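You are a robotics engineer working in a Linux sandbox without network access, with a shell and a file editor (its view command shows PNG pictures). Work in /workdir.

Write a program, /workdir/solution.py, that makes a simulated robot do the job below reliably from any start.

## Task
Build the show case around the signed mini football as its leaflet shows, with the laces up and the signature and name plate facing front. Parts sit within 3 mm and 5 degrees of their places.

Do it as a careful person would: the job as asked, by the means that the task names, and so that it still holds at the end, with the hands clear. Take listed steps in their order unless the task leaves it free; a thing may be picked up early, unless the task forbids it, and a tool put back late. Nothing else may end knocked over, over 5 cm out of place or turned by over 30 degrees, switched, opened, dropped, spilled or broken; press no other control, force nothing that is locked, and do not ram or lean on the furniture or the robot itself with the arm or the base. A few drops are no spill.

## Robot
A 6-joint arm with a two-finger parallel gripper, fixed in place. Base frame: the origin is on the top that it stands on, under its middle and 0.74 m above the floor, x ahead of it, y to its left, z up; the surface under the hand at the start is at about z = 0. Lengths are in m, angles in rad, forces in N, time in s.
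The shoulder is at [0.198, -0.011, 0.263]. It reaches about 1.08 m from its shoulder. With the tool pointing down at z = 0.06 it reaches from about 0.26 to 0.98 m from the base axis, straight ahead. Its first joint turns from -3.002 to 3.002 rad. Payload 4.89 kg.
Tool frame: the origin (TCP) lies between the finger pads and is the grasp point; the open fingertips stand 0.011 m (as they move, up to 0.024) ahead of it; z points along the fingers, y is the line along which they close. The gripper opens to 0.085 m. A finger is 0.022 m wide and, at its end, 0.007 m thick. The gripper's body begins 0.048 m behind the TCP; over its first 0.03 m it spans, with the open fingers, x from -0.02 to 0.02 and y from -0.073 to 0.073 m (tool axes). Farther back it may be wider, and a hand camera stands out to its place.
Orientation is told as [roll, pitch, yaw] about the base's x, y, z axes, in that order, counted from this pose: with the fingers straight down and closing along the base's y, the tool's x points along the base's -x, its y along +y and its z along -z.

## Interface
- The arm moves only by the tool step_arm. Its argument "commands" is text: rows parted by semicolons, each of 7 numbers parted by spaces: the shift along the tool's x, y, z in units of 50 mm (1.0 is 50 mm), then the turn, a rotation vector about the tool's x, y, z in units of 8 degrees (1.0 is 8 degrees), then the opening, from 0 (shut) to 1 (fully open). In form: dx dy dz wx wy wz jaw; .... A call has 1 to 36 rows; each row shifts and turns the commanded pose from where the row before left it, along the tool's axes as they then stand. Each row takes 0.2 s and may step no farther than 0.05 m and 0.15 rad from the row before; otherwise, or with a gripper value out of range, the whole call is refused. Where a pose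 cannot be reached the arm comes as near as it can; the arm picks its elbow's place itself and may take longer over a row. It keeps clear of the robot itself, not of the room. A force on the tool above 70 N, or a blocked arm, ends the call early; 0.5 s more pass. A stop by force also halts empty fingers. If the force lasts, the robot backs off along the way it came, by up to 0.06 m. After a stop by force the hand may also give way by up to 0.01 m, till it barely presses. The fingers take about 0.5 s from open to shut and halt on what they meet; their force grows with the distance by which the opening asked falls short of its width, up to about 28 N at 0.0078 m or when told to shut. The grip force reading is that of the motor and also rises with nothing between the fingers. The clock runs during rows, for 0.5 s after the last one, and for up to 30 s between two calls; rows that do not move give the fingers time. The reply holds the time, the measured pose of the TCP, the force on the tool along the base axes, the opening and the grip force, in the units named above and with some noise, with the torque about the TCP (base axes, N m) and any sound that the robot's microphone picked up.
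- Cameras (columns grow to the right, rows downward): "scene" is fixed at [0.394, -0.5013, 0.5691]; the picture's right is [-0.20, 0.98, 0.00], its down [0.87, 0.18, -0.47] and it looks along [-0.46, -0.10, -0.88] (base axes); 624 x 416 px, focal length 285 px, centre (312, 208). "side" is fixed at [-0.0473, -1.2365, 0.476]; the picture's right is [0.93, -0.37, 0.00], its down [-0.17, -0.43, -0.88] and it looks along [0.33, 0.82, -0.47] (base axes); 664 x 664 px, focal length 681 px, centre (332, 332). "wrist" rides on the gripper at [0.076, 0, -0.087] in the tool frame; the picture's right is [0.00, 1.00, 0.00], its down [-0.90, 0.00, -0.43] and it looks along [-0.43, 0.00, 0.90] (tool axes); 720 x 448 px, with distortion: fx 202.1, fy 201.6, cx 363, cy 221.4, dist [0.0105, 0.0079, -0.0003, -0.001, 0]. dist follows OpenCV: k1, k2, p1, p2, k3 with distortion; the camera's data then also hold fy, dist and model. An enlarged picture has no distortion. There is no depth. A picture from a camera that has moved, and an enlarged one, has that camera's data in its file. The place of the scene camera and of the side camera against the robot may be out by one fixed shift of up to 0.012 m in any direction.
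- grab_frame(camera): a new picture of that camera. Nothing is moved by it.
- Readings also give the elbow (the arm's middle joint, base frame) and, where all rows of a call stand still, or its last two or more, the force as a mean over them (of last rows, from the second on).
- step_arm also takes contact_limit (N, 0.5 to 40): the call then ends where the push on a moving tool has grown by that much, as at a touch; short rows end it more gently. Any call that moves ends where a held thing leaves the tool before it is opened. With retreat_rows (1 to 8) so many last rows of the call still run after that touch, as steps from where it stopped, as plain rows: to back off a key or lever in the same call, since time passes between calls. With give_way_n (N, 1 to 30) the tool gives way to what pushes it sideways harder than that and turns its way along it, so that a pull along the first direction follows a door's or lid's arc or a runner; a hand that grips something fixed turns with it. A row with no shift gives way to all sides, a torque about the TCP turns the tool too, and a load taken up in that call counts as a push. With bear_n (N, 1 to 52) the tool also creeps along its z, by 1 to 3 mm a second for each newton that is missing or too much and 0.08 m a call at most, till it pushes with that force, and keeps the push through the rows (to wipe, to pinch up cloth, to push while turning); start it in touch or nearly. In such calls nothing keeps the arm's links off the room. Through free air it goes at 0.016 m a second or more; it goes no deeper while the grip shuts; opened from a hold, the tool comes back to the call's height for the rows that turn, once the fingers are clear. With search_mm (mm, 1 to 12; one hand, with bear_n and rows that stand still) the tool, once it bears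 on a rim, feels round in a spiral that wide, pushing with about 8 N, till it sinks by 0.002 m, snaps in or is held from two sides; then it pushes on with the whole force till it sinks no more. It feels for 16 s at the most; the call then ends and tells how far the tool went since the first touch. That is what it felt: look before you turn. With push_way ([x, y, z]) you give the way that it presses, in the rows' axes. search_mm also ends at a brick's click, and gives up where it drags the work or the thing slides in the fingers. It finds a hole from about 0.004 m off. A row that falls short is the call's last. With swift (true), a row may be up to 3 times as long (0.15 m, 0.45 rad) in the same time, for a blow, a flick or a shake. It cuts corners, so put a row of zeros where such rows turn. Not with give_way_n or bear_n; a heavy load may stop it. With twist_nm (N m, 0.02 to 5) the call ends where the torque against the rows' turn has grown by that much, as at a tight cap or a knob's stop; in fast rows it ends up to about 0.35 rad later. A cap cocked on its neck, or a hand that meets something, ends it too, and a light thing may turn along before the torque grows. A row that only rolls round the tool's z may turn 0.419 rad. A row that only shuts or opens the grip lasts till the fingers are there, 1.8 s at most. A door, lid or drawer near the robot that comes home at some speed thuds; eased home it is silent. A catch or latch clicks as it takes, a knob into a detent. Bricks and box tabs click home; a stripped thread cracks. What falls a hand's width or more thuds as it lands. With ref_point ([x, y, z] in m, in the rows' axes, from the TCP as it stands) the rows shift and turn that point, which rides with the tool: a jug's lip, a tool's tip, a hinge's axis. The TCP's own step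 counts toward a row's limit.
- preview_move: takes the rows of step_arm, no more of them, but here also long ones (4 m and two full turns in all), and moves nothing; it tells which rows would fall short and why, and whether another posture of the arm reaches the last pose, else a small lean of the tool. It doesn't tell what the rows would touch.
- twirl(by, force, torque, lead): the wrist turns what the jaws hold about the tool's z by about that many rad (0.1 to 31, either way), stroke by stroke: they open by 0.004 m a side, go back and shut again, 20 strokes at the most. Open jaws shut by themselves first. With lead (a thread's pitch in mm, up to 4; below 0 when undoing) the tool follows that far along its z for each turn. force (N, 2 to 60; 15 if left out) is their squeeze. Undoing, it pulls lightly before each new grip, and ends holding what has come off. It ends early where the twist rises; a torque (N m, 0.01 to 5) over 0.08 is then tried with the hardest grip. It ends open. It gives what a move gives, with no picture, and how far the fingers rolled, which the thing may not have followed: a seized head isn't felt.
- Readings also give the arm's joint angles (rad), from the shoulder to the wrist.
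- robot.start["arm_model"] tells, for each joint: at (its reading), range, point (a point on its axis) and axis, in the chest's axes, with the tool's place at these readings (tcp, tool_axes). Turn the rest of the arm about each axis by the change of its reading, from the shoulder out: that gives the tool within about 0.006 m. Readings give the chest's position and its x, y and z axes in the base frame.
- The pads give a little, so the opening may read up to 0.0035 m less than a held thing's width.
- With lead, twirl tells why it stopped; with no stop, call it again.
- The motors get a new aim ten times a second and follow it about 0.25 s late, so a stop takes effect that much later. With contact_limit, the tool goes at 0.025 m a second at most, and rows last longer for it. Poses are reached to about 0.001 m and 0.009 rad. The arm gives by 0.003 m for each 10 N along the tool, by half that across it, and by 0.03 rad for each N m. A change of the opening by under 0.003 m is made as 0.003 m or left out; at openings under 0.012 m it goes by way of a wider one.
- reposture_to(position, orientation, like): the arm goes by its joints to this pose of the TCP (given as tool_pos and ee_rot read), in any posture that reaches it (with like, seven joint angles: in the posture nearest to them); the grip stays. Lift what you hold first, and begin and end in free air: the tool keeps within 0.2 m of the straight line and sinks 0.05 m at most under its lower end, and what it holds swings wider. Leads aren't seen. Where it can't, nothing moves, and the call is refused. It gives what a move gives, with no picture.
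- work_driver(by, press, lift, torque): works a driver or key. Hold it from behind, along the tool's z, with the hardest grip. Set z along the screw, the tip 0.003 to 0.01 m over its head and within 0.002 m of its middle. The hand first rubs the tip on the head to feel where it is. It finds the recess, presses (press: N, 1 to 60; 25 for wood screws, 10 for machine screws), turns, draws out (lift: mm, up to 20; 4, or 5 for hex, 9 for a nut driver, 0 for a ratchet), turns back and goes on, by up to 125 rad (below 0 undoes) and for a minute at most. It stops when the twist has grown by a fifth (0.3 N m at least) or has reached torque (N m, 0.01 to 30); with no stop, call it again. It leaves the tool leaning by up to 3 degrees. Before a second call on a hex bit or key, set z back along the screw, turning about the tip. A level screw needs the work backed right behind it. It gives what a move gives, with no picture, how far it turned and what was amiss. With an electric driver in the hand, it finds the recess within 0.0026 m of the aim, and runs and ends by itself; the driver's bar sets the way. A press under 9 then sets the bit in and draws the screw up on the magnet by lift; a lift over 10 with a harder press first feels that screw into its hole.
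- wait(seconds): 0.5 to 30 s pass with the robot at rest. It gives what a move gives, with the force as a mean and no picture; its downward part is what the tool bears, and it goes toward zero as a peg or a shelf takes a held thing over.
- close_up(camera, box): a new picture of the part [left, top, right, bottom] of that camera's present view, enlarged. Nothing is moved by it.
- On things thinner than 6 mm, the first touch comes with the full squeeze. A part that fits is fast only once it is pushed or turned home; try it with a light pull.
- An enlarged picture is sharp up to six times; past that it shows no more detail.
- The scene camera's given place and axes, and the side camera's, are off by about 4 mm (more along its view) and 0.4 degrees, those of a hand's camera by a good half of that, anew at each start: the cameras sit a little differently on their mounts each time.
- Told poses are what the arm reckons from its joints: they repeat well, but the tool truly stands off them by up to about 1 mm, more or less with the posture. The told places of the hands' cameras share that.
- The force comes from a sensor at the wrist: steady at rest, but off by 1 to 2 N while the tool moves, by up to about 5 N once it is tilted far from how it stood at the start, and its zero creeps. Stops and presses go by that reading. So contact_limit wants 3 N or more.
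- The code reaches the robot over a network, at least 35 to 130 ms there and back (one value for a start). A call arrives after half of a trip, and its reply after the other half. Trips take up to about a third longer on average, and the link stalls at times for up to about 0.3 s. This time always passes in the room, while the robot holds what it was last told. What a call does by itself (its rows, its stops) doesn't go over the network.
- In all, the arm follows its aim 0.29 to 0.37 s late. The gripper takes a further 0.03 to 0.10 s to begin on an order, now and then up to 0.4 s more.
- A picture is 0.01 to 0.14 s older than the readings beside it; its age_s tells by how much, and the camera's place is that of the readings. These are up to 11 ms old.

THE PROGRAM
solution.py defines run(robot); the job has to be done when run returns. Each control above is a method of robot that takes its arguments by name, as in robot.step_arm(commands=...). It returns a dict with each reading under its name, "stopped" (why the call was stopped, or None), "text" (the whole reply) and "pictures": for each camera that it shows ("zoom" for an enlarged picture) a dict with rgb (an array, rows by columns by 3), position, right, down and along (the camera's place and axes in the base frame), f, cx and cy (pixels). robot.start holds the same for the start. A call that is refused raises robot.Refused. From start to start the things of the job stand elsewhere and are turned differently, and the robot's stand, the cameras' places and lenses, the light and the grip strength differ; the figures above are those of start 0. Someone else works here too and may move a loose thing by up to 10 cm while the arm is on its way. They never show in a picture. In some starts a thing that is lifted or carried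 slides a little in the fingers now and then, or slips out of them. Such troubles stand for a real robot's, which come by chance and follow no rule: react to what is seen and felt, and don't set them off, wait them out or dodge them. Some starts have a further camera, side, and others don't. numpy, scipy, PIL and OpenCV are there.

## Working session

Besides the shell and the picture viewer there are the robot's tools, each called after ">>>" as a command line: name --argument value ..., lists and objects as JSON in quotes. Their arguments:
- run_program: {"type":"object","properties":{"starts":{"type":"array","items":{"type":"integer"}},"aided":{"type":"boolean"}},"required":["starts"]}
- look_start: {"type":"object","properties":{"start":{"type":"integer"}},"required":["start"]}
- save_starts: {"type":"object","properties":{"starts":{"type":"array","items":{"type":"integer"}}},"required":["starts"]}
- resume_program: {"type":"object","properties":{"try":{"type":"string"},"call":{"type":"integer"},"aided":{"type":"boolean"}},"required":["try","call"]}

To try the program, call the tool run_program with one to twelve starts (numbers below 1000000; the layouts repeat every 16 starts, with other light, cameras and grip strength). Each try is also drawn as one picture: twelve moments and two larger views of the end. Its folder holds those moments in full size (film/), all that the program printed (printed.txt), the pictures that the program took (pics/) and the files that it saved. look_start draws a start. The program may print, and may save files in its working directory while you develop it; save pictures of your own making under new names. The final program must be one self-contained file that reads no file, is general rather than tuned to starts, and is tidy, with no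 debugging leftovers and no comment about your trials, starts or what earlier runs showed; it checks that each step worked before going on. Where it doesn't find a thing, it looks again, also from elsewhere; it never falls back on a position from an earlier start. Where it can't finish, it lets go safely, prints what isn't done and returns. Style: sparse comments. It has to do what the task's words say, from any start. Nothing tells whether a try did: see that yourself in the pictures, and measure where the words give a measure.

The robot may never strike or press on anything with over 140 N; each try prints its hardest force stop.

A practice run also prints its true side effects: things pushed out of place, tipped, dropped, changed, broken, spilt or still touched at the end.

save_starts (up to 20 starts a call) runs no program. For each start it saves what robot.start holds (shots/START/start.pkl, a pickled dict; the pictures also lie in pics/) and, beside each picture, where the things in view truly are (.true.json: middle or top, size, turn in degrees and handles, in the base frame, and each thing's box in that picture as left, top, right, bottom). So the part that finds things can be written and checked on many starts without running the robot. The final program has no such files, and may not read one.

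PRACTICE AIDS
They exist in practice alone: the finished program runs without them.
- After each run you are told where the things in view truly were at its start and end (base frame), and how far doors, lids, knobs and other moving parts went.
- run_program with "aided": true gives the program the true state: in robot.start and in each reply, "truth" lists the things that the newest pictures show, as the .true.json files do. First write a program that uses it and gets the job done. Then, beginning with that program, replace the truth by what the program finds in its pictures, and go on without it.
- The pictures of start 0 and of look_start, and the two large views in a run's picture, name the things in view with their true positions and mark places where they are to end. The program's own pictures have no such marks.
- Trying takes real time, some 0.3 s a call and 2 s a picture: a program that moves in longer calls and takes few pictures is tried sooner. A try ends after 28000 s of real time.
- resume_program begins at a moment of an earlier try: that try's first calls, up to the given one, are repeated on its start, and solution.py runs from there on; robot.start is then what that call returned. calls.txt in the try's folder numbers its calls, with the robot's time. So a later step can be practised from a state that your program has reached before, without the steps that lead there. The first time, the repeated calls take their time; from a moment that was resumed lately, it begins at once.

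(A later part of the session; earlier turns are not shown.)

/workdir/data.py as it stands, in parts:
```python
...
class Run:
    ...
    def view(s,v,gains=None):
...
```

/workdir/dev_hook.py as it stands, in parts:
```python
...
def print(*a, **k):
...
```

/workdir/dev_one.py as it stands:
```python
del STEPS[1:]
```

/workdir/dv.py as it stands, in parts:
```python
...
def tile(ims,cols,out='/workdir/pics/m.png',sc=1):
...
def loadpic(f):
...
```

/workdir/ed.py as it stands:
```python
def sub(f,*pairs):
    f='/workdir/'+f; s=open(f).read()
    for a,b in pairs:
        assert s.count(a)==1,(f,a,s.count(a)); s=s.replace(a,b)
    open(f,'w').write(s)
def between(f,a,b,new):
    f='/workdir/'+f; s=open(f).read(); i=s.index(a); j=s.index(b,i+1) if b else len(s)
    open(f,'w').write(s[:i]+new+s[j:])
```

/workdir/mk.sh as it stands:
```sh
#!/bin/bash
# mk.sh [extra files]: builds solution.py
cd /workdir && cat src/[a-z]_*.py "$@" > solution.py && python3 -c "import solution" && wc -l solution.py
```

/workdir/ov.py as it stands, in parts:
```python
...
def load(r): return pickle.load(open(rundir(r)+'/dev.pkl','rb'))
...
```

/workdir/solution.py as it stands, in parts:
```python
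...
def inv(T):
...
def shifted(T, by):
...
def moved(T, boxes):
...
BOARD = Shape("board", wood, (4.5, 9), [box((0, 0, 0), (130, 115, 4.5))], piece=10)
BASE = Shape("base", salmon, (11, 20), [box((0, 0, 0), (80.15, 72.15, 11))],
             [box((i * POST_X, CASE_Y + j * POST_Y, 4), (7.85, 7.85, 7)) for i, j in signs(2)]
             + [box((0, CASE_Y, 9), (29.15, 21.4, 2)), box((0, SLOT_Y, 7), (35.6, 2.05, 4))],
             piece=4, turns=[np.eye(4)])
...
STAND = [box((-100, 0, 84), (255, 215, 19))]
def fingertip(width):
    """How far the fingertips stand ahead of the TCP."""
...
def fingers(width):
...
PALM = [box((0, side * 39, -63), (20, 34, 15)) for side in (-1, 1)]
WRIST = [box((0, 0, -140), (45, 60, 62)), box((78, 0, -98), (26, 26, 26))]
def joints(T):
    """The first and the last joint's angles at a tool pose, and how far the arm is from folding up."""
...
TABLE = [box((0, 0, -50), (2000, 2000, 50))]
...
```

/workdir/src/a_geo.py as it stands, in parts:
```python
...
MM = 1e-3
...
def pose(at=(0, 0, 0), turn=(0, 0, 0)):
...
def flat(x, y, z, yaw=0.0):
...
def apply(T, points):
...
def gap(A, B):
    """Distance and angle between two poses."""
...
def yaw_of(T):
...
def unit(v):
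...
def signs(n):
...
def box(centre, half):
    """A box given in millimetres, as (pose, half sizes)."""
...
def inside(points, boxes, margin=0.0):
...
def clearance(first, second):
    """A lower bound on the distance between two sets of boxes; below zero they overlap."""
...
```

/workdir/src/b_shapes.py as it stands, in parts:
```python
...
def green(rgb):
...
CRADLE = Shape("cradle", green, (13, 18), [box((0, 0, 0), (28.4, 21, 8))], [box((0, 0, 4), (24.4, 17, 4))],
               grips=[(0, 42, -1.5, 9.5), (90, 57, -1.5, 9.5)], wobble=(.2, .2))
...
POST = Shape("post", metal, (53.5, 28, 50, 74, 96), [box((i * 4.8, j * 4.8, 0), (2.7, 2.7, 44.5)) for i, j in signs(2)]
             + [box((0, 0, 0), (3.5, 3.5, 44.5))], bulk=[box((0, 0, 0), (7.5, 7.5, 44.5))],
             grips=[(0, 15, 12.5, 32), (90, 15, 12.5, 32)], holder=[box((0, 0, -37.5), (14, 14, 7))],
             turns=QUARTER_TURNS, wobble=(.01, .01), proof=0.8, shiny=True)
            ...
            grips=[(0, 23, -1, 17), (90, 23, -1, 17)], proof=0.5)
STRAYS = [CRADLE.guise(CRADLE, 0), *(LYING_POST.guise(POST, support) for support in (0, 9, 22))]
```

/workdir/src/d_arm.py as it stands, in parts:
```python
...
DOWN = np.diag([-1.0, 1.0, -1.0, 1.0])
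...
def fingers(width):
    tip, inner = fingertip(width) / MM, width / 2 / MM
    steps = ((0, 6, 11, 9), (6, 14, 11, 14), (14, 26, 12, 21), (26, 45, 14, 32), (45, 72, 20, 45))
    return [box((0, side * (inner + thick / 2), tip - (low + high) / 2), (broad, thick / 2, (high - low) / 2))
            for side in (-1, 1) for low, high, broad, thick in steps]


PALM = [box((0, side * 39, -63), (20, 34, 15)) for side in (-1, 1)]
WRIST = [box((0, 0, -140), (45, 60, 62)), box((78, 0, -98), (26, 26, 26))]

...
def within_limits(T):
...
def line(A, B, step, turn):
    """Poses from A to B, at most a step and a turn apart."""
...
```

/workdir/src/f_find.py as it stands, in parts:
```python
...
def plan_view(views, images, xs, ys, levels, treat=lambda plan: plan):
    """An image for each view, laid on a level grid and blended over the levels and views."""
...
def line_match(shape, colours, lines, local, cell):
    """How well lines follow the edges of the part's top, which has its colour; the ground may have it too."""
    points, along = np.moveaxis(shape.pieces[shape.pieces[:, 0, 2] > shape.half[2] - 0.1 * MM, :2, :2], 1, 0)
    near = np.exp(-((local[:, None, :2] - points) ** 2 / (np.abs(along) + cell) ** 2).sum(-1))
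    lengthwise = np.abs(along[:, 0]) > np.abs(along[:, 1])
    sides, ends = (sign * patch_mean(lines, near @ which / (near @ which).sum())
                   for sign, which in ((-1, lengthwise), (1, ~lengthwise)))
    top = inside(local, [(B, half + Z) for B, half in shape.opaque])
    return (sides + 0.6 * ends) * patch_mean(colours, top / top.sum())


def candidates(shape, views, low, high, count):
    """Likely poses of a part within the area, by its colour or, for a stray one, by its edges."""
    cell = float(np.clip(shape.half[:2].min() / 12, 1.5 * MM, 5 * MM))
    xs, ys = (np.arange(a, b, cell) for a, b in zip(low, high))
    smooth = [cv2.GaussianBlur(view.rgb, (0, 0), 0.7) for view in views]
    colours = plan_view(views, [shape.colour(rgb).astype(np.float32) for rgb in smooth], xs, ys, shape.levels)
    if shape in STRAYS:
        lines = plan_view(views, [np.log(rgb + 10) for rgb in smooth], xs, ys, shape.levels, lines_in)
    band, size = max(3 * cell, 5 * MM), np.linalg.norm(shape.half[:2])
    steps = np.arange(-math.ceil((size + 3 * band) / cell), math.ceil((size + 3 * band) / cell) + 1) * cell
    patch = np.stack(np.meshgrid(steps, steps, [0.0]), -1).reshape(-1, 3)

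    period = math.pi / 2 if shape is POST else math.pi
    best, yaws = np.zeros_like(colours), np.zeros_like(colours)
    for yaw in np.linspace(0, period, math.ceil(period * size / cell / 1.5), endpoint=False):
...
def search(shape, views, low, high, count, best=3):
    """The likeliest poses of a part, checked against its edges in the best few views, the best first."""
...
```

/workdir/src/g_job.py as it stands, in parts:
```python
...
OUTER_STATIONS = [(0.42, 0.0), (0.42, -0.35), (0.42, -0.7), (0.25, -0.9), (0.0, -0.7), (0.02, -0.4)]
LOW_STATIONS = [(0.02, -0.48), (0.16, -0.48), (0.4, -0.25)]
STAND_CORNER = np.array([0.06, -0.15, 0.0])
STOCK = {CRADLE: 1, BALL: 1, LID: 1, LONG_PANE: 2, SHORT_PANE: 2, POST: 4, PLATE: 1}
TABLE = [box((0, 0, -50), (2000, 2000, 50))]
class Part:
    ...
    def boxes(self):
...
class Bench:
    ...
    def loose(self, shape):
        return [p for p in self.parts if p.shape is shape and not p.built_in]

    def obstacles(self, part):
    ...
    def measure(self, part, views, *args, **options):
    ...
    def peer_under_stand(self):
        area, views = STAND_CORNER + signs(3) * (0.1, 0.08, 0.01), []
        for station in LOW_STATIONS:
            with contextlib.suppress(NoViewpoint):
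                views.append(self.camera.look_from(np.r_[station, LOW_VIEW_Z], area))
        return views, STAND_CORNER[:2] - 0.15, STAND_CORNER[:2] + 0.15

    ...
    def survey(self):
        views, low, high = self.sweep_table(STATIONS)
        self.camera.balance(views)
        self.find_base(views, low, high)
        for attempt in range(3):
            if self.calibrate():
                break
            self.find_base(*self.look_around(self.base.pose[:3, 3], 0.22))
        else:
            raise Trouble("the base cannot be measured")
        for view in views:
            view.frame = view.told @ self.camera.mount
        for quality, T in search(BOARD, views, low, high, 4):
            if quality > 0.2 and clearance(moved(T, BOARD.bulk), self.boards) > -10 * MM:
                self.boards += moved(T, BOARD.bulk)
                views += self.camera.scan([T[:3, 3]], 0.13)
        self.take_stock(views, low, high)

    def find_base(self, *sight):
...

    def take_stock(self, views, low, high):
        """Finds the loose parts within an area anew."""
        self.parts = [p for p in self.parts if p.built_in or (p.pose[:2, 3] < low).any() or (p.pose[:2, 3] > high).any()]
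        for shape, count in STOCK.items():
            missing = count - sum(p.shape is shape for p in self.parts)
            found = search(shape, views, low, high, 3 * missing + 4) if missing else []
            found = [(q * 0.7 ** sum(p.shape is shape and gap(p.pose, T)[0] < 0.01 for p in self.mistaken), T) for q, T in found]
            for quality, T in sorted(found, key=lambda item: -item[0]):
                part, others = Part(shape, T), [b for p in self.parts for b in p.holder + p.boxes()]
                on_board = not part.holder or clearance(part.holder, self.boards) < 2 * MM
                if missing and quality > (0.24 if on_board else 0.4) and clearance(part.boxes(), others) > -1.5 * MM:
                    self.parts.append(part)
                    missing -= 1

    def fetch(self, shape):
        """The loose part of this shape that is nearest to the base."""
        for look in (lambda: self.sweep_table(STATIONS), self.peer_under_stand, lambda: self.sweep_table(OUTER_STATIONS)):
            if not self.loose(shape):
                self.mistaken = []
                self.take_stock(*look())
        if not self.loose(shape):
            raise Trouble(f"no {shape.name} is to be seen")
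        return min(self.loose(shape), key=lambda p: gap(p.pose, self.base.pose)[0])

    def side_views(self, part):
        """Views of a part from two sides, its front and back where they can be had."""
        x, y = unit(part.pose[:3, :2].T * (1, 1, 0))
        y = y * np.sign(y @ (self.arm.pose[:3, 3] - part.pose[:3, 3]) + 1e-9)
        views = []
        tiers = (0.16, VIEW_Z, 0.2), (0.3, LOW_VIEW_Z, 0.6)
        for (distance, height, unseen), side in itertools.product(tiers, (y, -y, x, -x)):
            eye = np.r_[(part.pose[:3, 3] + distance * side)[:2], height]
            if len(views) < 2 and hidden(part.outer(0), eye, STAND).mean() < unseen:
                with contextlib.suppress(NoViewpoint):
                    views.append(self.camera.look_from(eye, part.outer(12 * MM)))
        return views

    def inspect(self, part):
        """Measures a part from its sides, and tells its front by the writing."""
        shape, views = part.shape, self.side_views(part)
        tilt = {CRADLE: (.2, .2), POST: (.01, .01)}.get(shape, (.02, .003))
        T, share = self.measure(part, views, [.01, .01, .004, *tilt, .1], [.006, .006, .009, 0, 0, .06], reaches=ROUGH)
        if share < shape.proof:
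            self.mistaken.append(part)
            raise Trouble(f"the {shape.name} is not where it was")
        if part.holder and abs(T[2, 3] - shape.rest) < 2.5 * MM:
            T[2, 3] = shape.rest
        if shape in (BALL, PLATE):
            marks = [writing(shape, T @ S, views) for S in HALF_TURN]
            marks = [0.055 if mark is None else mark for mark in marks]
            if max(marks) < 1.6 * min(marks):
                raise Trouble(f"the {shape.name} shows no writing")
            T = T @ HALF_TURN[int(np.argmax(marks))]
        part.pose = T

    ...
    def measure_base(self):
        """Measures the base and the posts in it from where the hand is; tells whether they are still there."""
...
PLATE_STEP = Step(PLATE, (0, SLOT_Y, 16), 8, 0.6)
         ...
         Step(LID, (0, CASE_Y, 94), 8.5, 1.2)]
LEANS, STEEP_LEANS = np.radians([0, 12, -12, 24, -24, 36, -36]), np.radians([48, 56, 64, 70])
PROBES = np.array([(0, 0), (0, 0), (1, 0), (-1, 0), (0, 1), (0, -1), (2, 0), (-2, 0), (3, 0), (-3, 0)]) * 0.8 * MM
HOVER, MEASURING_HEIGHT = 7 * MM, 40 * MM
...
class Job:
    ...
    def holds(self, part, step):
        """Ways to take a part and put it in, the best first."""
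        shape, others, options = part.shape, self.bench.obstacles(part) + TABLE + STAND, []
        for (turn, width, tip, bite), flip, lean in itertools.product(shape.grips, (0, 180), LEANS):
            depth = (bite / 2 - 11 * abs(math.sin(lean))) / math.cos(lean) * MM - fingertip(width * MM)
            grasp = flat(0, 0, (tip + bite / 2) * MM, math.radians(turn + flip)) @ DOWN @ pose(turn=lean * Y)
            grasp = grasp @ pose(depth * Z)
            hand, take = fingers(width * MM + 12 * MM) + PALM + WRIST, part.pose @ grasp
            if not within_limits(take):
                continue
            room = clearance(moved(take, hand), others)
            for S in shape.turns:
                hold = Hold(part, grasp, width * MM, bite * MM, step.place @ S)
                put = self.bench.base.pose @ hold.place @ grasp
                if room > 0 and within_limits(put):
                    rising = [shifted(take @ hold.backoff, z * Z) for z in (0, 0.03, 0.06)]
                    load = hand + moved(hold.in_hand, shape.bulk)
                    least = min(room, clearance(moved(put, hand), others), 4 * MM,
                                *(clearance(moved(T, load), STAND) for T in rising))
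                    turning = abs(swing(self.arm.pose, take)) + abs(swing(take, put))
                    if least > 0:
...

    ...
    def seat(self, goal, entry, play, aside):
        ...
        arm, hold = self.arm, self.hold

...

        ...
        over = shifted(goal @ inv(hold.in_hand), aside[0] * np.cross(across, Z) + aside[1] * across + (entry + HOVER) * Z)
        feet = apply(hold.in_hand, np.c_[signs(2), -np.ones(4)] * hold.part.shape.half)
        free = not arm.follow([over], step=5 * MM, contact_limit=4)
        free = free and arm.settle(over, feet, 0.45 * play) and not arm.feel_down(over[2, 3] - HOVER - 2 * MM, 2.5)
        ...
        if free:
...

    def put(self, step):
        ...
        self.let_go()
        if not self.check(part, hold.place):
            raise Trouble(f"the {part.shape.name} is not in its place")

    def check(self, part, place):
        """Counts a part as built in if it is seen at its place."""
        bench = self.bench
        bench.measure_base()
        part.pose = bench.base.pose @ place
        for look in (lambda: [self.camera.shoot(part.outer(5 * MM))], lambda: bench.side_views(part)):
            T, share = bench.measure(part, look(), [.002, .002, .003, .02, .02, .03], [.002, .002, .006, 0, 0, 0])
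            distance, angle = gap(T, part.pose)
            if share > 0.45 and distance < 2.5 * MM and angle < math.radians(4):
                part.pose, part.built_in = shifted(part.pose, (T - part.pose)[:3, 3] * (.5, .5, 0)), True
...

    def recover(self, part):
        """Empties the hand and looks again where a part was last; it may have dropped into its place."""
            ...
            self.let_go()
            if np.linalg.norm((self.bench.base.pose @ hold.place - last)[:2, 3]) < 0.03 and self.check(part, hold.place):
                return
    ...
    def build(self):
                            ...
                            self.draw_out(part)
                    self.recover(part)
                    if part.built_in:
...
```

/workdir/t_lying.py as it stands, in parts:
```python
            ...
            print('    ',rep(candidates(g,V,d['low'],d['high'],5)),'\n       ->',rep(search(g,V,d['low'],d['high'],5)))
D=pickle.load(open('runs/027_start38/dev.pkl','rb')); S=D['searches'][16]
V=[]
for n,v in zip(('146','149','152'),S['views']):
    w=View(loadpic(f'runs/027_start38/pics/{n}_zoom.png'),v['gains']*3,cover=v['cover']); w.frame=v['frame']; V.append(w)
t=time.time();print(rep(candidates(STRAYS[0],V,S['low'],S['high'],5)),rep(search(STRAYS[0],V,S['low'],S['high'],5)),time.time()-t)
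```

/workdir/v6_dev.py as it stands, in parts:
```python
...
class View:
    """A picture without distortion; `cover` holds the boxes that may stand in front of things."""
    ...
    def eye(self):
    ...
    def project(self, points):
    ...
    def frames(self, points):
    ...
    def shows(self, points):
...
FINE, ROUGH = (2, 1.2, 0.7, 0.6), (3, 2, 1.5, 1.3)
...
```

```bash
cd /workdir; cat > t_under.py <<'E'
from data import *
def rep(found): return [(round(float(q),2),*[round(float(x)*1e3) for x in T[:2,3]],round(math.degrees(yaw_of(T)))) for q,T in found]
D=pickle.load(open('runs/027_start38/dev.pkl','rb')); S=D['searches'][16]
V=[]
for n,v in zip(('146','149','152'),S['views']):
    w=View(loadpic(f'runs/027_start38/pics/{n}_zoom.png'),v['gains']*3,cover=v['cover']); w.frame=v['frame']; V.append(w)
g=STRAYS[0]
def overhead(view, points):
    sharp = (view.f / view.eye[2]) ** 2 * unit(view.eye - points)[:, 2] ** 8
    return sharp * view.shows(points)
import dv; dv.overhead=overhead
for W in (V,V[1:2],V[2:]):
    print(rep(candidates(g,W,S['low'],S['high'],8)),'\n   ',rep(search(g,W,S['low'],S['high'],8)))
xs,ys=(np.arange(a,b,.0017) for a,b in zip(S['low'],S['high']))
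sm=[cv2.GaussianBlur(v.rgb,(0,0),.7) for v in V]
L=plan_view(V,[np.log(r+10) for r in sm],xs,ys,g.levels,lines_in); C=plan_view(V,[green(r).astype('f') for r in sm],xs,ys,g.levels)
tile([cv2.resize((x*255).astype(np.uint8),None,fx=3,fy=3) for x in (np.abs(L),C)],2)
E
python3 t_under.py
```

```text
[(0.41, 139, -150, 100), (0.24, 132, -66, 67), (0.23, 134, -120, 100), (0.16, 122, -178, 176)] 
    [(0.14, 134, -147, 93), (0.11, 131, -122, 93), (0.1, 129, -65, 71), (0.03, 124, -175, 167)]
[] 
    []
[(0.56, 141, -151, 100), (0.25, 143, -118, 92), (0.24, 132, -66, 67)] 
    [(0.21, 138, -147, 98), (0.11, 136, -116, 87), (0.11, 130, -65, 71)]
```

View /workdir/pics/m.png

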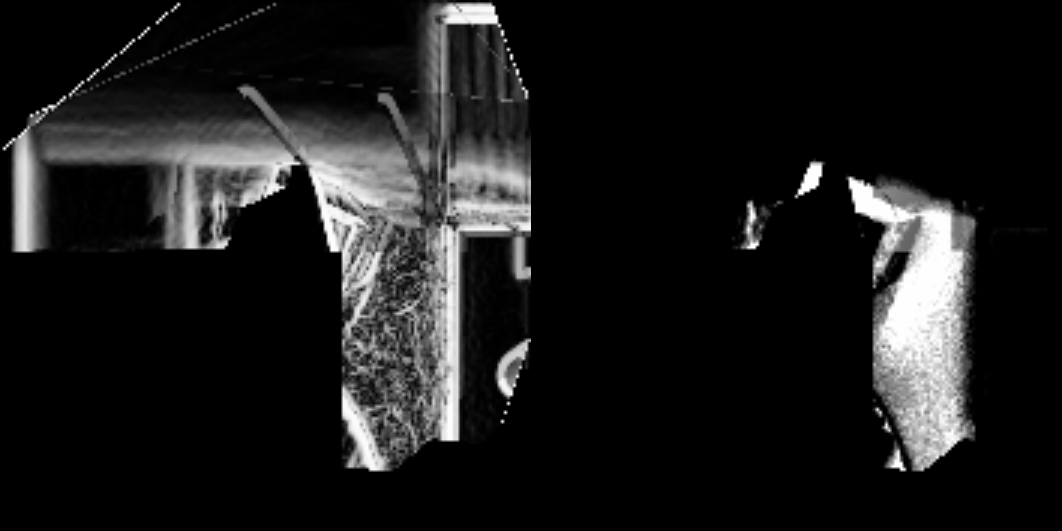

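```bash
cd /workdir; python3 - <<'E'
from ed import *
sub('src/f_find.py',
("""    top = inside(local, [(B, half + Z) for B, half in shape.opaque])
""","""    top = inside(local, [(B, half + Z) for B, half in shape.opaque]) * near.sum(1)
"""))
sub('src/b_shapes.py',("STRAYS = [","STRAYS = ["))
sub('src/g_job.py',
("LOW_STATIONS = [(0.02, -0.48), (0.16, -0.48), (0.4, -0.25)]\nSTAND_CORNER = np.array([0.06, -0.15, 0.0])\n",
 "LOW_STATIONS = [(0.03, -0.52), (0.15, -0.52), (0.42, -0.25)]\nUNDER_STAND = np.array(list(itertools.product(np.linspace(-0.02, 0.16, 10), np.linspace(-0.22, -0.12, 6), [0.0])))\n"),
("""        area, views = STAND_CORNER + signs(3) * (0.1, 0.08, 0.01), []
""","""        views = []
"""),
("LOW_VIEW_Z], area))\n        return views, STAND_CORNER[:2] - 0.15, STAND_CORNER[:2] + 0.15","LOW_VIEW_Z], UNDER_STAND))\n        return views, UNDER_STAND[0, :2] - 0.06, UNDER_STAND[-1, :2] + 0.06"),
("if p.shape is shape and not p.built_in]","if p.shape.kind is shape and not p.built_in]"),
("        self.take_stock(views, low, high)\n","        self.take_stock(views, low, high, strays=())\n"),
("""        tilt = {CRADLE: (.2, .2), POST: (.01, .01)}.get(shape, (.02, .003))
        T, share = self.measure(part, views, [.01, .01, .004, *tilt, .1], [.006, .006, .009, 0, 0, .06], reaches=ROUGH)
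""","""        spans = [.006, .006, .009, 0, .2 if shape.half[0] > 4 * shape.half[2] and shape in STRAYS else 0, .06]
        T, share = self.measure(part, views, [.01, .01, .004, *shape.wobble, .1], spans, reaches=ROUGH)
""".replace("shape.half[0] > 4 * shape.half[2] and shape in STRAYS","shape in STRAYS")),
("""LEANS, STEEP_LEANS = np.radians([0, 12, -12, 24, -24, 36, -36]), np.radians([48, 56, 64, 70])
""","""STEEP_LEANS = np.radians([48, 56, 64, 70])
"""),
("itertools.product(shape.grips, (0, 180), LEANS):","itertools.product(shape.grips, (0, 180), shape.leans):"),
("""            grasp = flat(0, 0, (tip + bite / 2) * MM, math.radians(turn + flip)) @ DOWN @ pose(turn=lean * Y)
            grasp = grasp @ pose(depth * Z)
""","""            grasp = pose(turn=math.radians(turn + flip) * Z) @ flat(shape.off_middle, 0, (tip + bite / 2) * MM)
            grasp = grasp @ DOWN @ pose(turn=lean * Y) @ pose(depth * Z)
"""),
("if room > 0 and within_limits(put):","if room > 0 and put[2, 2] < 0 and within_limits(put):"),
("""        feet = apply(hold.in_hand, np.c_[signs(2), -np.ones(4)] * hold.part.shape.half)
""","""        ends = signs(3) * hold.part.shape.half
        feet = apply(hold.in_hand, ends[ends @ goal[2, :3] < 0])
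"""),
("if not self.check(part, hold.place):\n            raise","if not self.check(part, step):\n            raise"),
('''    def check(self, part, place):
        """Counts a part as built in if it is seen at its place."""
        bench = self.bench
        bench.measure_base()
        part.pose = bench.base.pose @ place
''','''    def check(self, part, step):
        """Counts a part as built in if it is seen at its place; the name plate may still be tipped."""
        bench, slack = self.bench, (5 if step is PLATE_STEP else 2.5) * MM
        bench.measure_base()
        part.shape, part.pose = step.shape, bench.base.pose @ step.place
'''),
("distance < 2.5 * MM and angle","distance < slack and angle"),
("def recover(self, part):","def recover(self, part, step):"),
("< 0.03 and self.check(part, hold.place):","< 0.03 and self.check(part, step):"),
("self.recover(part)","self.recover(part, step)"),
)
between('src/g_job.py','    def take_stock(','    def fetch(','''    def take_stock(self, views, low, high, strays=STRAYS):
        """Finds the loose parts within an area anew."""
        self.parts = [p for p in self.parts if p.built_in or (p.pose[:2, 3] < low).any() or (p.pose[:2, 3] > high).any()]
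        for kind, count in STOCK.items():
            missing = count - sum(p.shape.kind is kind for p in self.parts)
            found = [(quality * 0.7 ** sum(p.shape is shape and gap(p.pose, T)[0] < 0.01 for p in self.mistaken), Part(shape, T))
                     for shape in (kind, *strays) if missing and shape.kind is kind
                     for quality, T in search(shape, views, low, high, 3 * missing + 4)]
            for quality, part in sorted(found, key=lambda item: -item[0]):
                others = [b for p in self.parts for b in p.holder + p.boxes()]
                if missing and quality > self.doubt(part) and clearance(part.boxes(), others) > -1.5 * MM:
                    self.parts.append(part)
                    missing -= 1

    def doubt(self, part):
        """How clearly a part must be seen; more so where it was not to be expected."""
        if part.holder and clearance(part.holder, self.boards) > 2 * MM:
            return 0.4
        return 0.5 if part.shape.kind is POST and not part.holder else 0.24

''')
E
./mk.sh dev_hook.py dev_one.py
```

```text
1454 solution.py
```

>>> resume_program --try "025_start38" --call 77 --aided true

```text
start 38: the program ran to its end; ended at 500 s after 174 calls; force stops 0; side effects: none; picture: runs/029_start38/film.png
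truly, at the start (base frame, m): show case base middle [0.233, -0.403, 0.011], turned -97.0 degrees; ball cradle middle [0.081, -0.232, 0.008], turned 20.0 degrees; signed mini football middle [0.347, -0.23, 0.035], turned -90.0 degrees; grooved post middle [0.225, -0.685, 0.054], turned -90.0 degrees; grooved post middle [0.225, -0.747, 0.054], turned -90.0 degrees; grooved post middle [0.325, -0.685, 0.054], turned -90.0 degrees; grooved post middle [0.325, -0.747, 0.054], turned -90.0 degrees; long clear pane middle [0.364, -0.583, 0.046], turned -90.0 degrees; short clear pane middle [0.19, -0.583, 0.046], turned -90.0 degrees; short clear pane middle [0.306, -0.583, 0.046], turned -90.0 degrees; long clear pane middle [0.248, -0.583, 0.046], turned -90.0 degrees; show case lid middle [0.223, -0.103, 0.025], turned -90.0 degrees; name plate middle [0.345, -0.095, 0.022], turned -90.0 degrees; leaflet middle [0.545, -0.333, 0.133], turned -80.0 degrees; pane board middle [0.275, -0.645, 0.012], turned -90.0 degrees; football board middle [0.275, -0.155, 0.009], turned -90.0 degrees
truly, at the end (base frame, m): show case base middle [0.233, -0.403, 0.011], turned -97.0 degrees; ball cradle middle [0.081, -0.166, 0.008], turned 22.0 degrees; signed mini football middle [0.347, -0.23, 0.035], turned -90.0 degrees; grooved post middle [0.225, -0.685, 0.054], turned -90.0 degrees; grooved post middle [0.225, -0.747, 0.054], turned -90.0 degrees; grooved post middle [0.325, -0.685, 0.054], turned -90.0 degrees; grooved post middle [0.325, -0.747, 0.054], turned -90.0 degrees; long clear pane middle [0.364, -0.583, 0.046], turned -90.0 degrees; short clear pane middle [0.19, -0.583, 0.046], turned -90.0 degrees; short clear pane middle [0.306, -0.583, 0.046], turned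 -90.0 degrees; long clear pane middle [0.248, -0.583, 0.046], turned -90.0 degrees; show case lid middle [0.223, -0.103, 0.025], turned -90.0 degrees; name plate middle [0.345, -0.095, 0.022], turned -90.0 degrees; football board middle [0.275, -0.155, 0.009], turned -90.0 degrees
trying again: no way to grip the cradle
trying again: no way to grip the cradle
trying again: no way to grip the cradle
trying again: no way to grip the cradle
trying again: no way to grip the cradle
stopped: the cradle failed too often; not built in: cradle
```

```bash
cd /workdir; ./lg 029_start38 200 | grep -E "cradle" | head -12; grep PREVIEW runs/029_start38/log.txt | sed -n '1,60p' | cut -c1-220 | awk 'NR%6==1'
```

```text
 search2 c34 cradle [(0.03, 186, 50), (0.02, 195, 32), (0.01, 165, 61)]
 search9 c43 cradle [(0.03, 185, 52), (0.02, 194, 37), (0.0, 162, 71)]
 search10 c43 cradle []
 search20 c52 cradle [(0.22, 141, -101), (0.15, 132, -173), (0.15, 136, -126), (0.11, 89, -188), (0.09, 74, -188), (0.07, 105, -170), (0.03, 32, -178)]
 search21 c52 cradle [(0.35, 82, -167), (0.12, 137, -95), (0.12, 131, -165), (0.11, 133, -138), (0.06, 139, -64), (0.04, 96, -203)]
 fit6 c55 inspect cradle 0.95 by [0.3 -2.1 0.6] [-2.5 0.2 -0.1] -> [83. -168.8 8.6] [-2.5 0.2 22.2] ERR [2. -2.8 0.6] yaw 22.0 tilt 0
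trying again: no way to grip the cradle
 search22 c61 cradle []
 search23 c61 cradle []
 search25 c70 cradle [(0.03, 185, 53), (0.02, 194, 38)]
 search26 c70 cradle []
 search36 c79 cradle [(0.2, 144, -94), (0.17, 131, -166), (0.17, 136, -124), (0.11, 121, -96), (0.11, 87, -189), (0.07, 61, -192), (0.04, 28, -164)]
```

```bash
cd /workdir; cat > t_draw.py <<'E'
from solution import *
P=flat(.083,-.1688,.0086,math.radians(22.2)); shape=CRADLE
base=moved(flat(.233,-.403,.011,math.radians(-97)),BASE.bulk); board=moved(flat(.275,-.155,.0045,math.pi/2),BOARD.bulk)
for (turn, width, _, bite), skew, lean, pull in itertools.product(shape.grips[1:], (0, 12, -12, 180, 192, 168), STEEP_LEANS[1:], (0.1,)):
    tip = flat(0, 0, (3 + 11 * math.sin(lean)) * MM - shape.half[2], math.radians(turn + skew))
    grasp = tip @ DOWN @ pose(turn=lean * Y) @ pose(-(fingertip(width * MM) + 8 * MM) * Z)
    back=pose(grasp[:3, :3].T @ (pull * tip[:3, 0] + 3 * MM * Z))
    take, hand = P @ grasp, fingers((width+22)*MM) + PALM + WRIST
    load, out = hand + moved(inv(grasp), shape.bulk), take @ back
    print(skew,round(math.degrees(lean)),np.round(take[:3,2],2),[round(clearance(moved(take,hand),o)*1e3,1) for o in (STAND,TABLE,base,board)],[round(clearance(moved(out,load),o)*1e3,1) for o in (STAND,TABLE,base,board)],round(clearance(moved(shifted(out, 0.06 * Z), load), STAND)*1e3),np.round(joints(take),2),np.round(joints(out),2))
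E
python3 t_draw.py
```

```text
0 56 [ 0.31 -0.77 -0.56] [np.float64(-68.4), np.float64(11.6), np.float64(174.0), np.float64(25.9)] [np.float64(-65.4), np.float64(3.6), np.float64(247.4), np.float64(63.3)] -28 [ 1.01 -0.66 -0.13] [ 1.27 -0.43 -0.12]
0 64 [ 0.34 -0.83 -0.44] [np.float64(-83.6), np.float64(9.9), np.float64(176.4), np.float64(24.1)] [np.float64(-80.6), np.float64(3.6), np.float64(247.4), np.float64(61.8)] -30 [ 0.89 -0.68 -0.11] [ 1.37 -0.28 -0.07]
0 70 [ 0.36 -0.87 -0.34] [np.float64(-69.8), np.float64(7.8), np.float64(178.0), np.float64(23.1)] [np.float64(-72.8), np.float64(3.6), np.float64(247.4), np.float64(60.9)] -32 [ 0.83 -0.62 -0.1 ] [ 1.42 -0.2  -0.04]
12 56 [ 0.47 -0.69 -0.56] [np.float64(-68.4), np.float64(11.6), np.float64(175.9), np.float64(43.6)] [np.float64(-65.4), np.float64(3.6), np.float64(245.2), np.float64(97.2)] -28 [ 1.41 -0.48 -0.1 ] [ 1.79 -0.22 -0.08]
12 64 [ 0.51 -0.74 -0.44] [np.float64(-83.6), np.float64(9.9), np.float64(178.2), np.float64(42.7)] [np.float64(-80.6), np.float64(3.6), np.float64(245.2), np.float64(97.7)] -30 [ 1.3  -0.48 -0.08] [ 1.84 -0.15 -0.04]
12 70 [ 0.53 -0.78 -0.34] [np.float64(-69.8), np.float64(7.8), np.float64(179.8), np.float64(42.1)] [np.float64(-72.8), np.float64(3.6), np.float64(245.2), np.float64(97.8)] -32 [ 1.24 -0.43 -0.07] [ 1.86 -0.11 -0.01]
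-12 56 [ 0.15 -0.82 -0.56] [np.float64(-68.4), np.float64(11.6), np.float64(164.8), np.float64(15.6)] [np.float64(-65.4), np.float64(3.6), np.float64(245.2), np.float64(33.5)] -28 [ 0.31 -1.33 -0.15] [ 0.75 -0.72 -0.12]
-12 64 [ 0.16 -0.88 -0.44] [np.float64(-83.6), np.float64(9.9), np.float64(167.2), np.float64(12.5)] [np.float64(-80.6), np.float64(3.6), np.float64(245.2), np.float64(32.8)] -30 [ 0.28 -1.35 -0.13] [ 0.91 -0.46 -0.09]
-12 70 [ 0.17 -0.92 -0.34] [np.float64(-69.8), np.float64(7.8), np.float64(168.8), np.float64(6.4)] [np.float64(-72.8), np.float64(3.6), np.float64(245.2), np.float64(32.4)] -32 [ 0.26 -1.32 -0.12] [ 0.98 -0.32 -0.05]
180 56 [-0.31  0.77 -0.56] [np.float64(-15.8), np.float64(11.6), np.float64(41.4), np.float64(13.1)] [np.float64(45.4), np.float64(3.6), np.float64(15.6), np.float64(5.0)] 16 [-1.64 -0.27  0.15] [-1.55 -0.21  0.26]
180 64 [-0.34  0.83 -0.44] [np.float64(-4.4), np.float64(9.9), np.float64(21.1), np.float64(9.6)] [np.float64(45.4), np.float64(3.6), np.float64(0.4), np.float64(3.9)] 16 [-1.62 -0.2   0.19] [-1.53 -0.16  0.29]
180 70 [-0.36  0.87 -0.34] [np.float64(4.0), np.float64(7.8), np.float64(5.0), np.float64(-1.2)] [np.float64(44.4), np.float64(3.6), np.float64(-11.2), np.float64(2.5)] 16 [-1.61 -0.15  0.21] [-1.52 -0.12  0.32]
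192 56 [-0.47  0.69 -0.56] [np.float64(-20.7), np.float64(11.6), np.float64(42.5), np.float64(13.8)] [np.float64(40.8), np.float64(3.6), np.float64(15.6), np.float64(-5.4)] 7 [-1.53 -0.33  0.14] [-1.41 -0.26  0.25]
192 64 [-0.51  0.74 -0.44] [np.float64(-8.2), np.float64(9.9), np.float64(22.0), np.float64(9.6)] [np.float64(41.5), np.float64(3.6), np.float64(0.4), np.float64(-5.4)] 7 [-1.5  -0.25  0.18] [-1.4  -0.19  0.28]
192 70 [-0.53  0.78 -0.34] [np.float64(0.2), np.float64(7.8), np.float64(5.6), np.float64(-1.2)] [np.float64(41.5), np.float64(3.6), np.float64(-11.2), np.float64(-5.4)] 7 [-1.49 -0.19  0.2 ] [-1.39 -0.15  0.31]
168 56 [-0.15  0.82 -0.56] [np.float64(-9.2), np.float64(11.6), np.float64(36.3), np.float64(14.2)] [np.float64(45.4), np.float64(3.6), np.float64(10.3), np.float64(8.9)] 22 [-1.76 -0.21  0.16] [-1.68 -0.16  0.26]
168 64 [-0.16  0.88 -0.44] [np.float64(0.8), np.float64(9.9), np.float64(17.1), np.float64(9.6)] [np.float64(45.4), np.float64(3.6), np.float64(0.4), np.float64(6.5)] 22 [-1.74 -0.16  0.19] [-1.67 -0.12  0.3 ]
168 70 [-0.17  0.92 -0.34] [np.float64(8.1), np.float64(7.8), np.float64(1.9), np.float64(-1.2)] [np.float64(45.4), np.float64(3.6), np.float64(-11.2), np.float64(4.5)] 22 [-1.73 -0.12  0.22] [-1.66 -0.09  0.32]
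```

```bash
cd /workdir; cat > t_hand.py <<'E'
from dv import *
ims=[]
for s in range(46):
    f=f'shots/{s}/start.pkl'
    if not os.path.exists(f): continue
    S=pickle.load(open(f,'rb'))
    if 'side' not in S['pictures']: continue
    v=View(S['pictures']['side']); T=pose(S['tool_pos'],Rotation.from_euler('xyz',S['ee_rot']).as_rotvec())@DOWN
    pts=apply(T,np.array([[0,0,.03],[0,0,-.2]]))
    if not v.frames(pts).all(): continue
    d=unit(T[:3,3]-v.eye); a=abs(d@T[:3,1])
    im=np.clip(v.rgb*1.6,0,255).astype(np.uint8)[...,::-1].copy(); im=cv2.resize(im,None,fx=3,fy=3,interpolation=cv2.INTER_CUBIC)
    for B,h in moved(T,PALM+WRIST+fingers(.085)[:5]):
        c=(v.project(apply(B,signs(3)*h))*3+1).astype(int)
        for i in range(8):
            for b in (1,2,4):
                if i&b: cv2.line(im,tuple(c[i]),tuple(c[i^b]),(0,255,255),1)
    m=(v.project(apply(T,[[0,0,-.09]]))[0]*3).astype(int); im=cv2.copyMakeBorder(im,400,400,400,400,0)
    ims.append((a,s,im[m[1]+100:m[1]+700,m[0]+130:m[0]+670]))
ims.sort(key=lambda x:x[0]); print([(round(a,2),s) for a,s,_ in ims])
tile([ims[-1][2],ims[-2][2]],2)
E
python3 t_hand.py
```

```text
[(np.float64(0.57), 12), (np.float64(0.69), 35), (np.float64(0.71), 10), (np.float64(0.77), 7), (np.float64(0.78), 3), (np.float64(0.8), 2), (np.float64(0.8), 19), (np.float64(0.82), 15), (np.float64(0.83), 45), (np.float64(0.83), 29), (np.float64(0.88), 11), (np.float64(0.88), 17), (np.float64(0.89), 4), (np.float64(0.9), 8), (np.float64(0.91), 5), (np.float64(0.94), 1), (np.float64(0.95), 9)]
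```

View /workdir/pics/m.png

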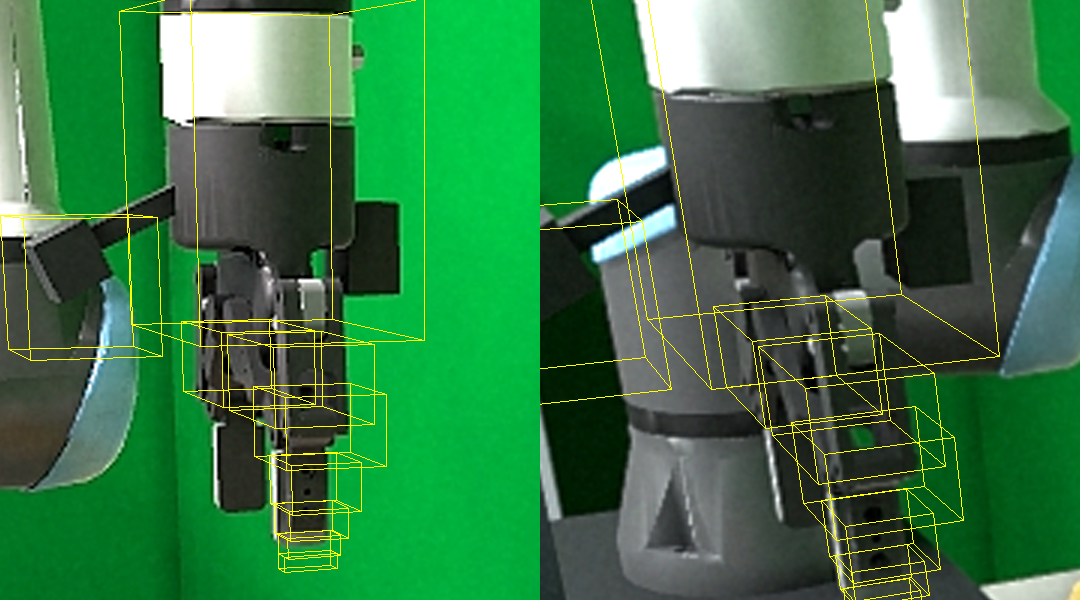

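```bash
cd /workdir; python3 - <<'E'
from ed import *
sub('src/d_arm.py',("WRIST = [box((0, 0, -140), (45, 60, 62)), box((78, 0, -98), (26, 26, 26))]",
"WRIST = [box((0, 0, -88), (22, 62, 10)), box((0, 0, -150), (41, 41, 52)),\n         box((-45, 0, -100), (15, 20, 20)), box((78, 0, -98), (24, 24, 24))]"))
sub('src/g_job.py',("np.radians([48, 56, 64, 70])","np.radians([44, 50, 56, 61])"),
("""        shape, others, options = part.shape, self.bench.obstacles(part) + TABLE + STAND, []
        for (turn, width, _, bite), skew,""","""        shape, others, options = part.shape, self.bench.obstacles(part) + TABLE + STAND, []
        part.pose = flat(*part.pose[:3, 3], yaw_of(part.pose))
        for (turn, width, _, bite), skew,"""),
("(fingertip(width * MM) + 8 * MM) * Z)","(fingertip(width * MM) + 6 * MM) * Z)"))
E
./mk.sh dev_hook.py dev_one.py; sed -i 's/+ 8 \* MM/+ 6 * MM/; s/(0, 12, -12, 180, 192, 168)/(180,168)/; s/round(clearance(moved(\(take\|out\),\(hand\|load\)),o)\*1e3,1)/float(round(clearance(moved(\1,\2),o)*1e3,1))/g' t_draw.py; python3 t_draw.py
```

```text
1456 solution.py
180 50 [-0.29  0.71 -0.64] [-24.4, 11.5, 40.6, 13.9] [45.4, 3.6, 15.1, 5.0] 16 [-1.66 -0.32  0.12] [-1.56 -0.25  0.23]
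180 56 [-0.31  0.77 -0.56] [-15.8, 10.5, 26.4, 13.1] [45.4, 3.6, 3.1, 4.5] 16 [-1.64 -0.27  0.15] [-1.55 -0.21  0.26]
180 61 [-0.33  0.81 -0.48] [-8.6, 9.5, 14.8, 10.5] [45.4, 3.6, -7.0, 3.5] 16 [-1.63 -0.23  0.17] [-1.54 -0.18  0.28]
168 50 [-0.14  0.75 -0.64] [-16.5, 11.5, 51.9, 14.5] [45.4, 3.6, 14.5, 9.3] 22 [-1.78 -0.25  0.13] [-1.69 -0.2   0.24]
168 56 [-0.15  0.82 -0.56] [-9.2, 10.5, 40.3, 13.5] [45.4, 3.6, 9.2, 7.8] 22 [-1.76 -0.21  0.16] [-1.68 -0.16  0.26]
168 61 [-0.15  0.86 -0.48] [-2.9, 9.5, 32.1, 10.5] [45.4, 3.6, 4.5, 6.5] 22 [-1.75 -0.18  0.18] [-1.67 -0.14  0.28]
```

```bash
cd /workdir; python3 - <<'E'
from ed import *
sub('src/d_arm.py',("""    return [box((0, side * (inner + thick / 2), tip - (low + high) / 2), (broad, thick / 2, (high - low) / 2))
            for side in (-1, 1) for low, high, broad, thick in steps]""",
"""    steps = [(low, high, broad, min(thick, 73 - inner)) for low, high, broad, thick in steps]
    return [box((0, side * (inner + thick / 2), tip - (low + high) / 2), (broad, thick / 2, (high - low) / 2))
            for side in (-1, 1) for low, high, broad, thick in steps]"""))
sub('src/g_job.py',("grasp = tip @ DOWN @ pose(turn=lean * Y) @ pose(-(fingertip(width * MM) + 6 * MM) * Z)",
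"grasp = tip @ pose(8 * MM * X) @ DOWN @ pose(turn=lean * Y) @ pose(-fingertip(width * MM) * Z)"))
sub('t_draw.py',("grasp = tip @ DOWN @ pose(turn=lean * Y) @ pose(-(fingertip(width * MM) + 6 * MM) * Z)",
"grasp = tip @ pose(8 * MM * X) @ DOWN @ pose(turn=lean * Y) @ pose(-fingertip(width * MM) * Z)"))
E
./mk.sh dev_hook.py dev_one.py; python3 t_draw.py
```

```text
1457 solution.py
180 50 [-0.29  0.71 -0.64] [-19.3, 7.6, 35.4, 11.2] [45.4, 3.6, 11.2, 1.6] 16 [-1.66 -0.32  0.13] [-1.56 -0.25  0.23]
180 56 [-0.31  0.77 -0.56] [-11.3, 7.1, 22.0, 10.2] [45.4, 3.6, -0.2, 1.1] 16 [-1.64 -0.27  0.16] [-1.54 -0.21  0.26]
180 61 [-0.33  0.81 -0.48] [-4.8, 6.6, 11.9, 7.6] [45.4, 3.6, -9.9, 0.6] 16 [-1.62 -0.23  0.18] [-1.54 -0.18  0.28]
168 50 [-0.14  0.75 -0.64] [-11.7, 7.6, 48.5, 13.0] [45.4, 3.6, 10.7, 5.5] 22 [-1.77 -0.25  0.13] [-1.69 -0.19  0.24]
168 56 [-0.15  0.82 -0.56] [-4.7, 7.1, 35.8, 10.2] [45.4, 3.6, 5.8, 4.5] 22 [-1.76 -0.21  0.16] [-1.68 -0.16  0.27]
168 61 [-0.15  0.86 -0.48] [0.9, 6.6, 30.0, 7.6] [45.4, 3.6, 1.6, 3.5] 22 [-1.74 -0.18  0.18] [-1.67 -0.14  0.29]
```

>>> resume_program --try "025_start38" --call 77 --aided true

```text
start 38: the program ran to its end; ended at 250 s after 106 calls; force stops 0; side effects: none; picture: runs/030_start38/film.png
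truly, at the start (base frame, m): show case base middle [0.233, -0.403, 0.011], turned -97.0 degrees; ball cradle middle [0.081, -0.232, 0.008], turned 20.0 degrees; signed mini football middle [0.347, -0.23, 0.035], turned -90.0 degrees; grooved post middle [0.225, -0.685, 0.054], turned -90.0 degrees; grooved post middle [0.225, -0.747, 0.054], turned -90.0 degrees; grooved post middle [0.325, -0.685, 0.054], turned -90.0 degrees; grooved post middle [0.325, -0.747, 0.054], turned -90.0 degrees; long clear pane middle [0.364, -0.583, 0.046], turned -90.0 degrees; short clear pane middle [0.19, -0.583, 0.046], turned -90.0 degrees; short clear pane middle [0.306, -0.583, 0.046], turned -90.0 degrees; long clear pane middle [0.248, -0.583, 0.046], turned -90.0 degrees; show case lid middle [0.223, -0.103, 0.025], turned -90.0 degrees; name plate middle [0.345, -0.095, 0.022], turned -90.0 degrees; leaflet middle [0.545, -0.333, 0.133], turned -80.0 degrees; pane board middle [0.275, -0.645, 0.012], turned -90.0 degrees; football board middle [0.275, -0.155, 0.009], turned -90.0 degrees
truly, at the end (base frame, m): show case base middle [0.233, -0.403, 0.011], turned -97.0 degrees; ball cradle middle [0.089, -0.137, 0.008], turned 45.0 degrees; signed mini football middle [0.347, -0.23, 0.035], turned -90.0 degrees; grooved post middle [0.225, -0.685, 0.054], turned -90.0 degrees; grooved post middle [0.225, -0.747, 0.054], turned -90.0 degrees; grooved post middle [0.325, -0.685, 0.054], turned -90.0 degrees; grooved post middle [0.325, -0.747, 0.054], turned -90.0 degrees; long clear pane middle [0.364, -0.583, 0.046], turned -90.0 degrees; short clear pane middle [0.19, -0.583, 0.046], turned -90.0 degrees; short clear pane middle [0.306, -0.583, 0.046], turned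 -90.0 degrees; long clear pane middle [0.248, -0.583, 0.046], turned -90.0 degrees; show case lid middle [0.223, -0.103, 0.025], turned -90.0 degrees; name plate middle [0.345, -0.095, 0.022], turned -90.0 degrees; football board middle [0.275, -0.155, 0.009], turned -90.0 degrees
trying again: no way to grip the cradle
stopped: no place to look from; not built in: cradle
```

```bash
cd /workdir; ./lg 030_start38 200 | grep -E "cradle|grip|STOP|TEXT" | head -14; grep PREVIEW runs/030_start38/log.txt | tail -3| cut -c1-220; python3 -c "
from PIL import Image
import glob
F=sorted(glob.glob('runs/030_start38/film/*'));print(F)
im=Image.open('runs/030_start38/film.png');im.crop((0,0,1280,600)).save('pics/m.png')"
```

```text
 search2 c34 cradle [(0.01, 189, 52)]
 search9 c43 cradle [(0.02, 186, 54), (0.01, 194, 37)]
 search10 c43 cradle []
 search20 c52 cradle [(0.16, 144, -93), (0.14, 132, -171), (0.12, 142, -121), (0.1, 89, -189), (0.07, 70, -186), (0.07, 85, -57), (0.03, 36, -172)]
 search21 c52 cradle [(0.28, 81, -167), (0.11, 130, -165), (0.09, 136, -97), (0.06, 134, -131), (0.05, 96, -202), (0.05, 137, -63)]
 fit6 c55 inspect cradle 0.93 by [0. -2.5 1. ] [-1.6 0.4 0.4] -> [82.5 -169. 9. ] [-1.6 0.4 22.4] ERR [1.5 -3. 1. ] yaw 22.0 tilt 0
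trying again: no way to grip the cradle
 grip c59 0.0 -> 0.0 27.9 [-0.7 -0.5 1.4] tool [87.7 -195.3 23.1] [0.4 60.9 -79.3] t 244.1
 grip c60 10.0 -> 10.0 0.0 [-0.9 -0.4 1.4] tool [87.7 -195.3 23.1] [0.4 60.9 -79.3] t 245.5
 TEXT 61 out of reach, approached as far as the arm can: row 2 (row 2: the arm would meet the robot's body; short by 0.004 m and 0.0 rad)
stopped: no place to look from; not built in: cradle
 TEXT 102 out of reach, approached as far as the arm can: row 1 (row 1: the arm would meet the robot's body; short by 0.036 m and 0.0 rad)
  PREVIEW 99 would fall short: row 1, 2, 3, 4, 5, 6, 7, 8 (row 1: the arm would meet the robot's body; short by 0.174 m and 0.0 rad; another posture of the arm reaches the last pose)
  PREVIEW 100 would fall short: row 1, 2, 3, 4, 5, 6, 7, 8 (row 1: the arm would meet the robot's body; short by 0.174 m and 0.0 rad; another posture of the arm reaches the last pose)
  PREVIEW 101 would fall short: row 1, 2, 3, 4, 5, 6, 7, 8, 9 (row 1: the arm would meet the robot's body; short by 0.174 m and 0.0 rad; another posture of the arm reaches the last pose)
['runs/030_start38/film/00_101s.png', 'runs/030_start38/film/01_108s.png', 'runs/030_start38/film/02_117s.png', 'runs/030_start38/film/03_137s.png', 'runs/030_start38/film/04_146s.png', 'runs/030_start38/film/05_168s.png', 'runs/030_start38/film/06_179s.png', 'runs/030_start38/film/07_212s.png', 'runs/030_start38/film/08_224s.png', 'runs/030_start38/film/09_250s.png', 'runs/030_start38/film/10_250s.png', 'runs/030_start38/film/11_250s.png']
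```

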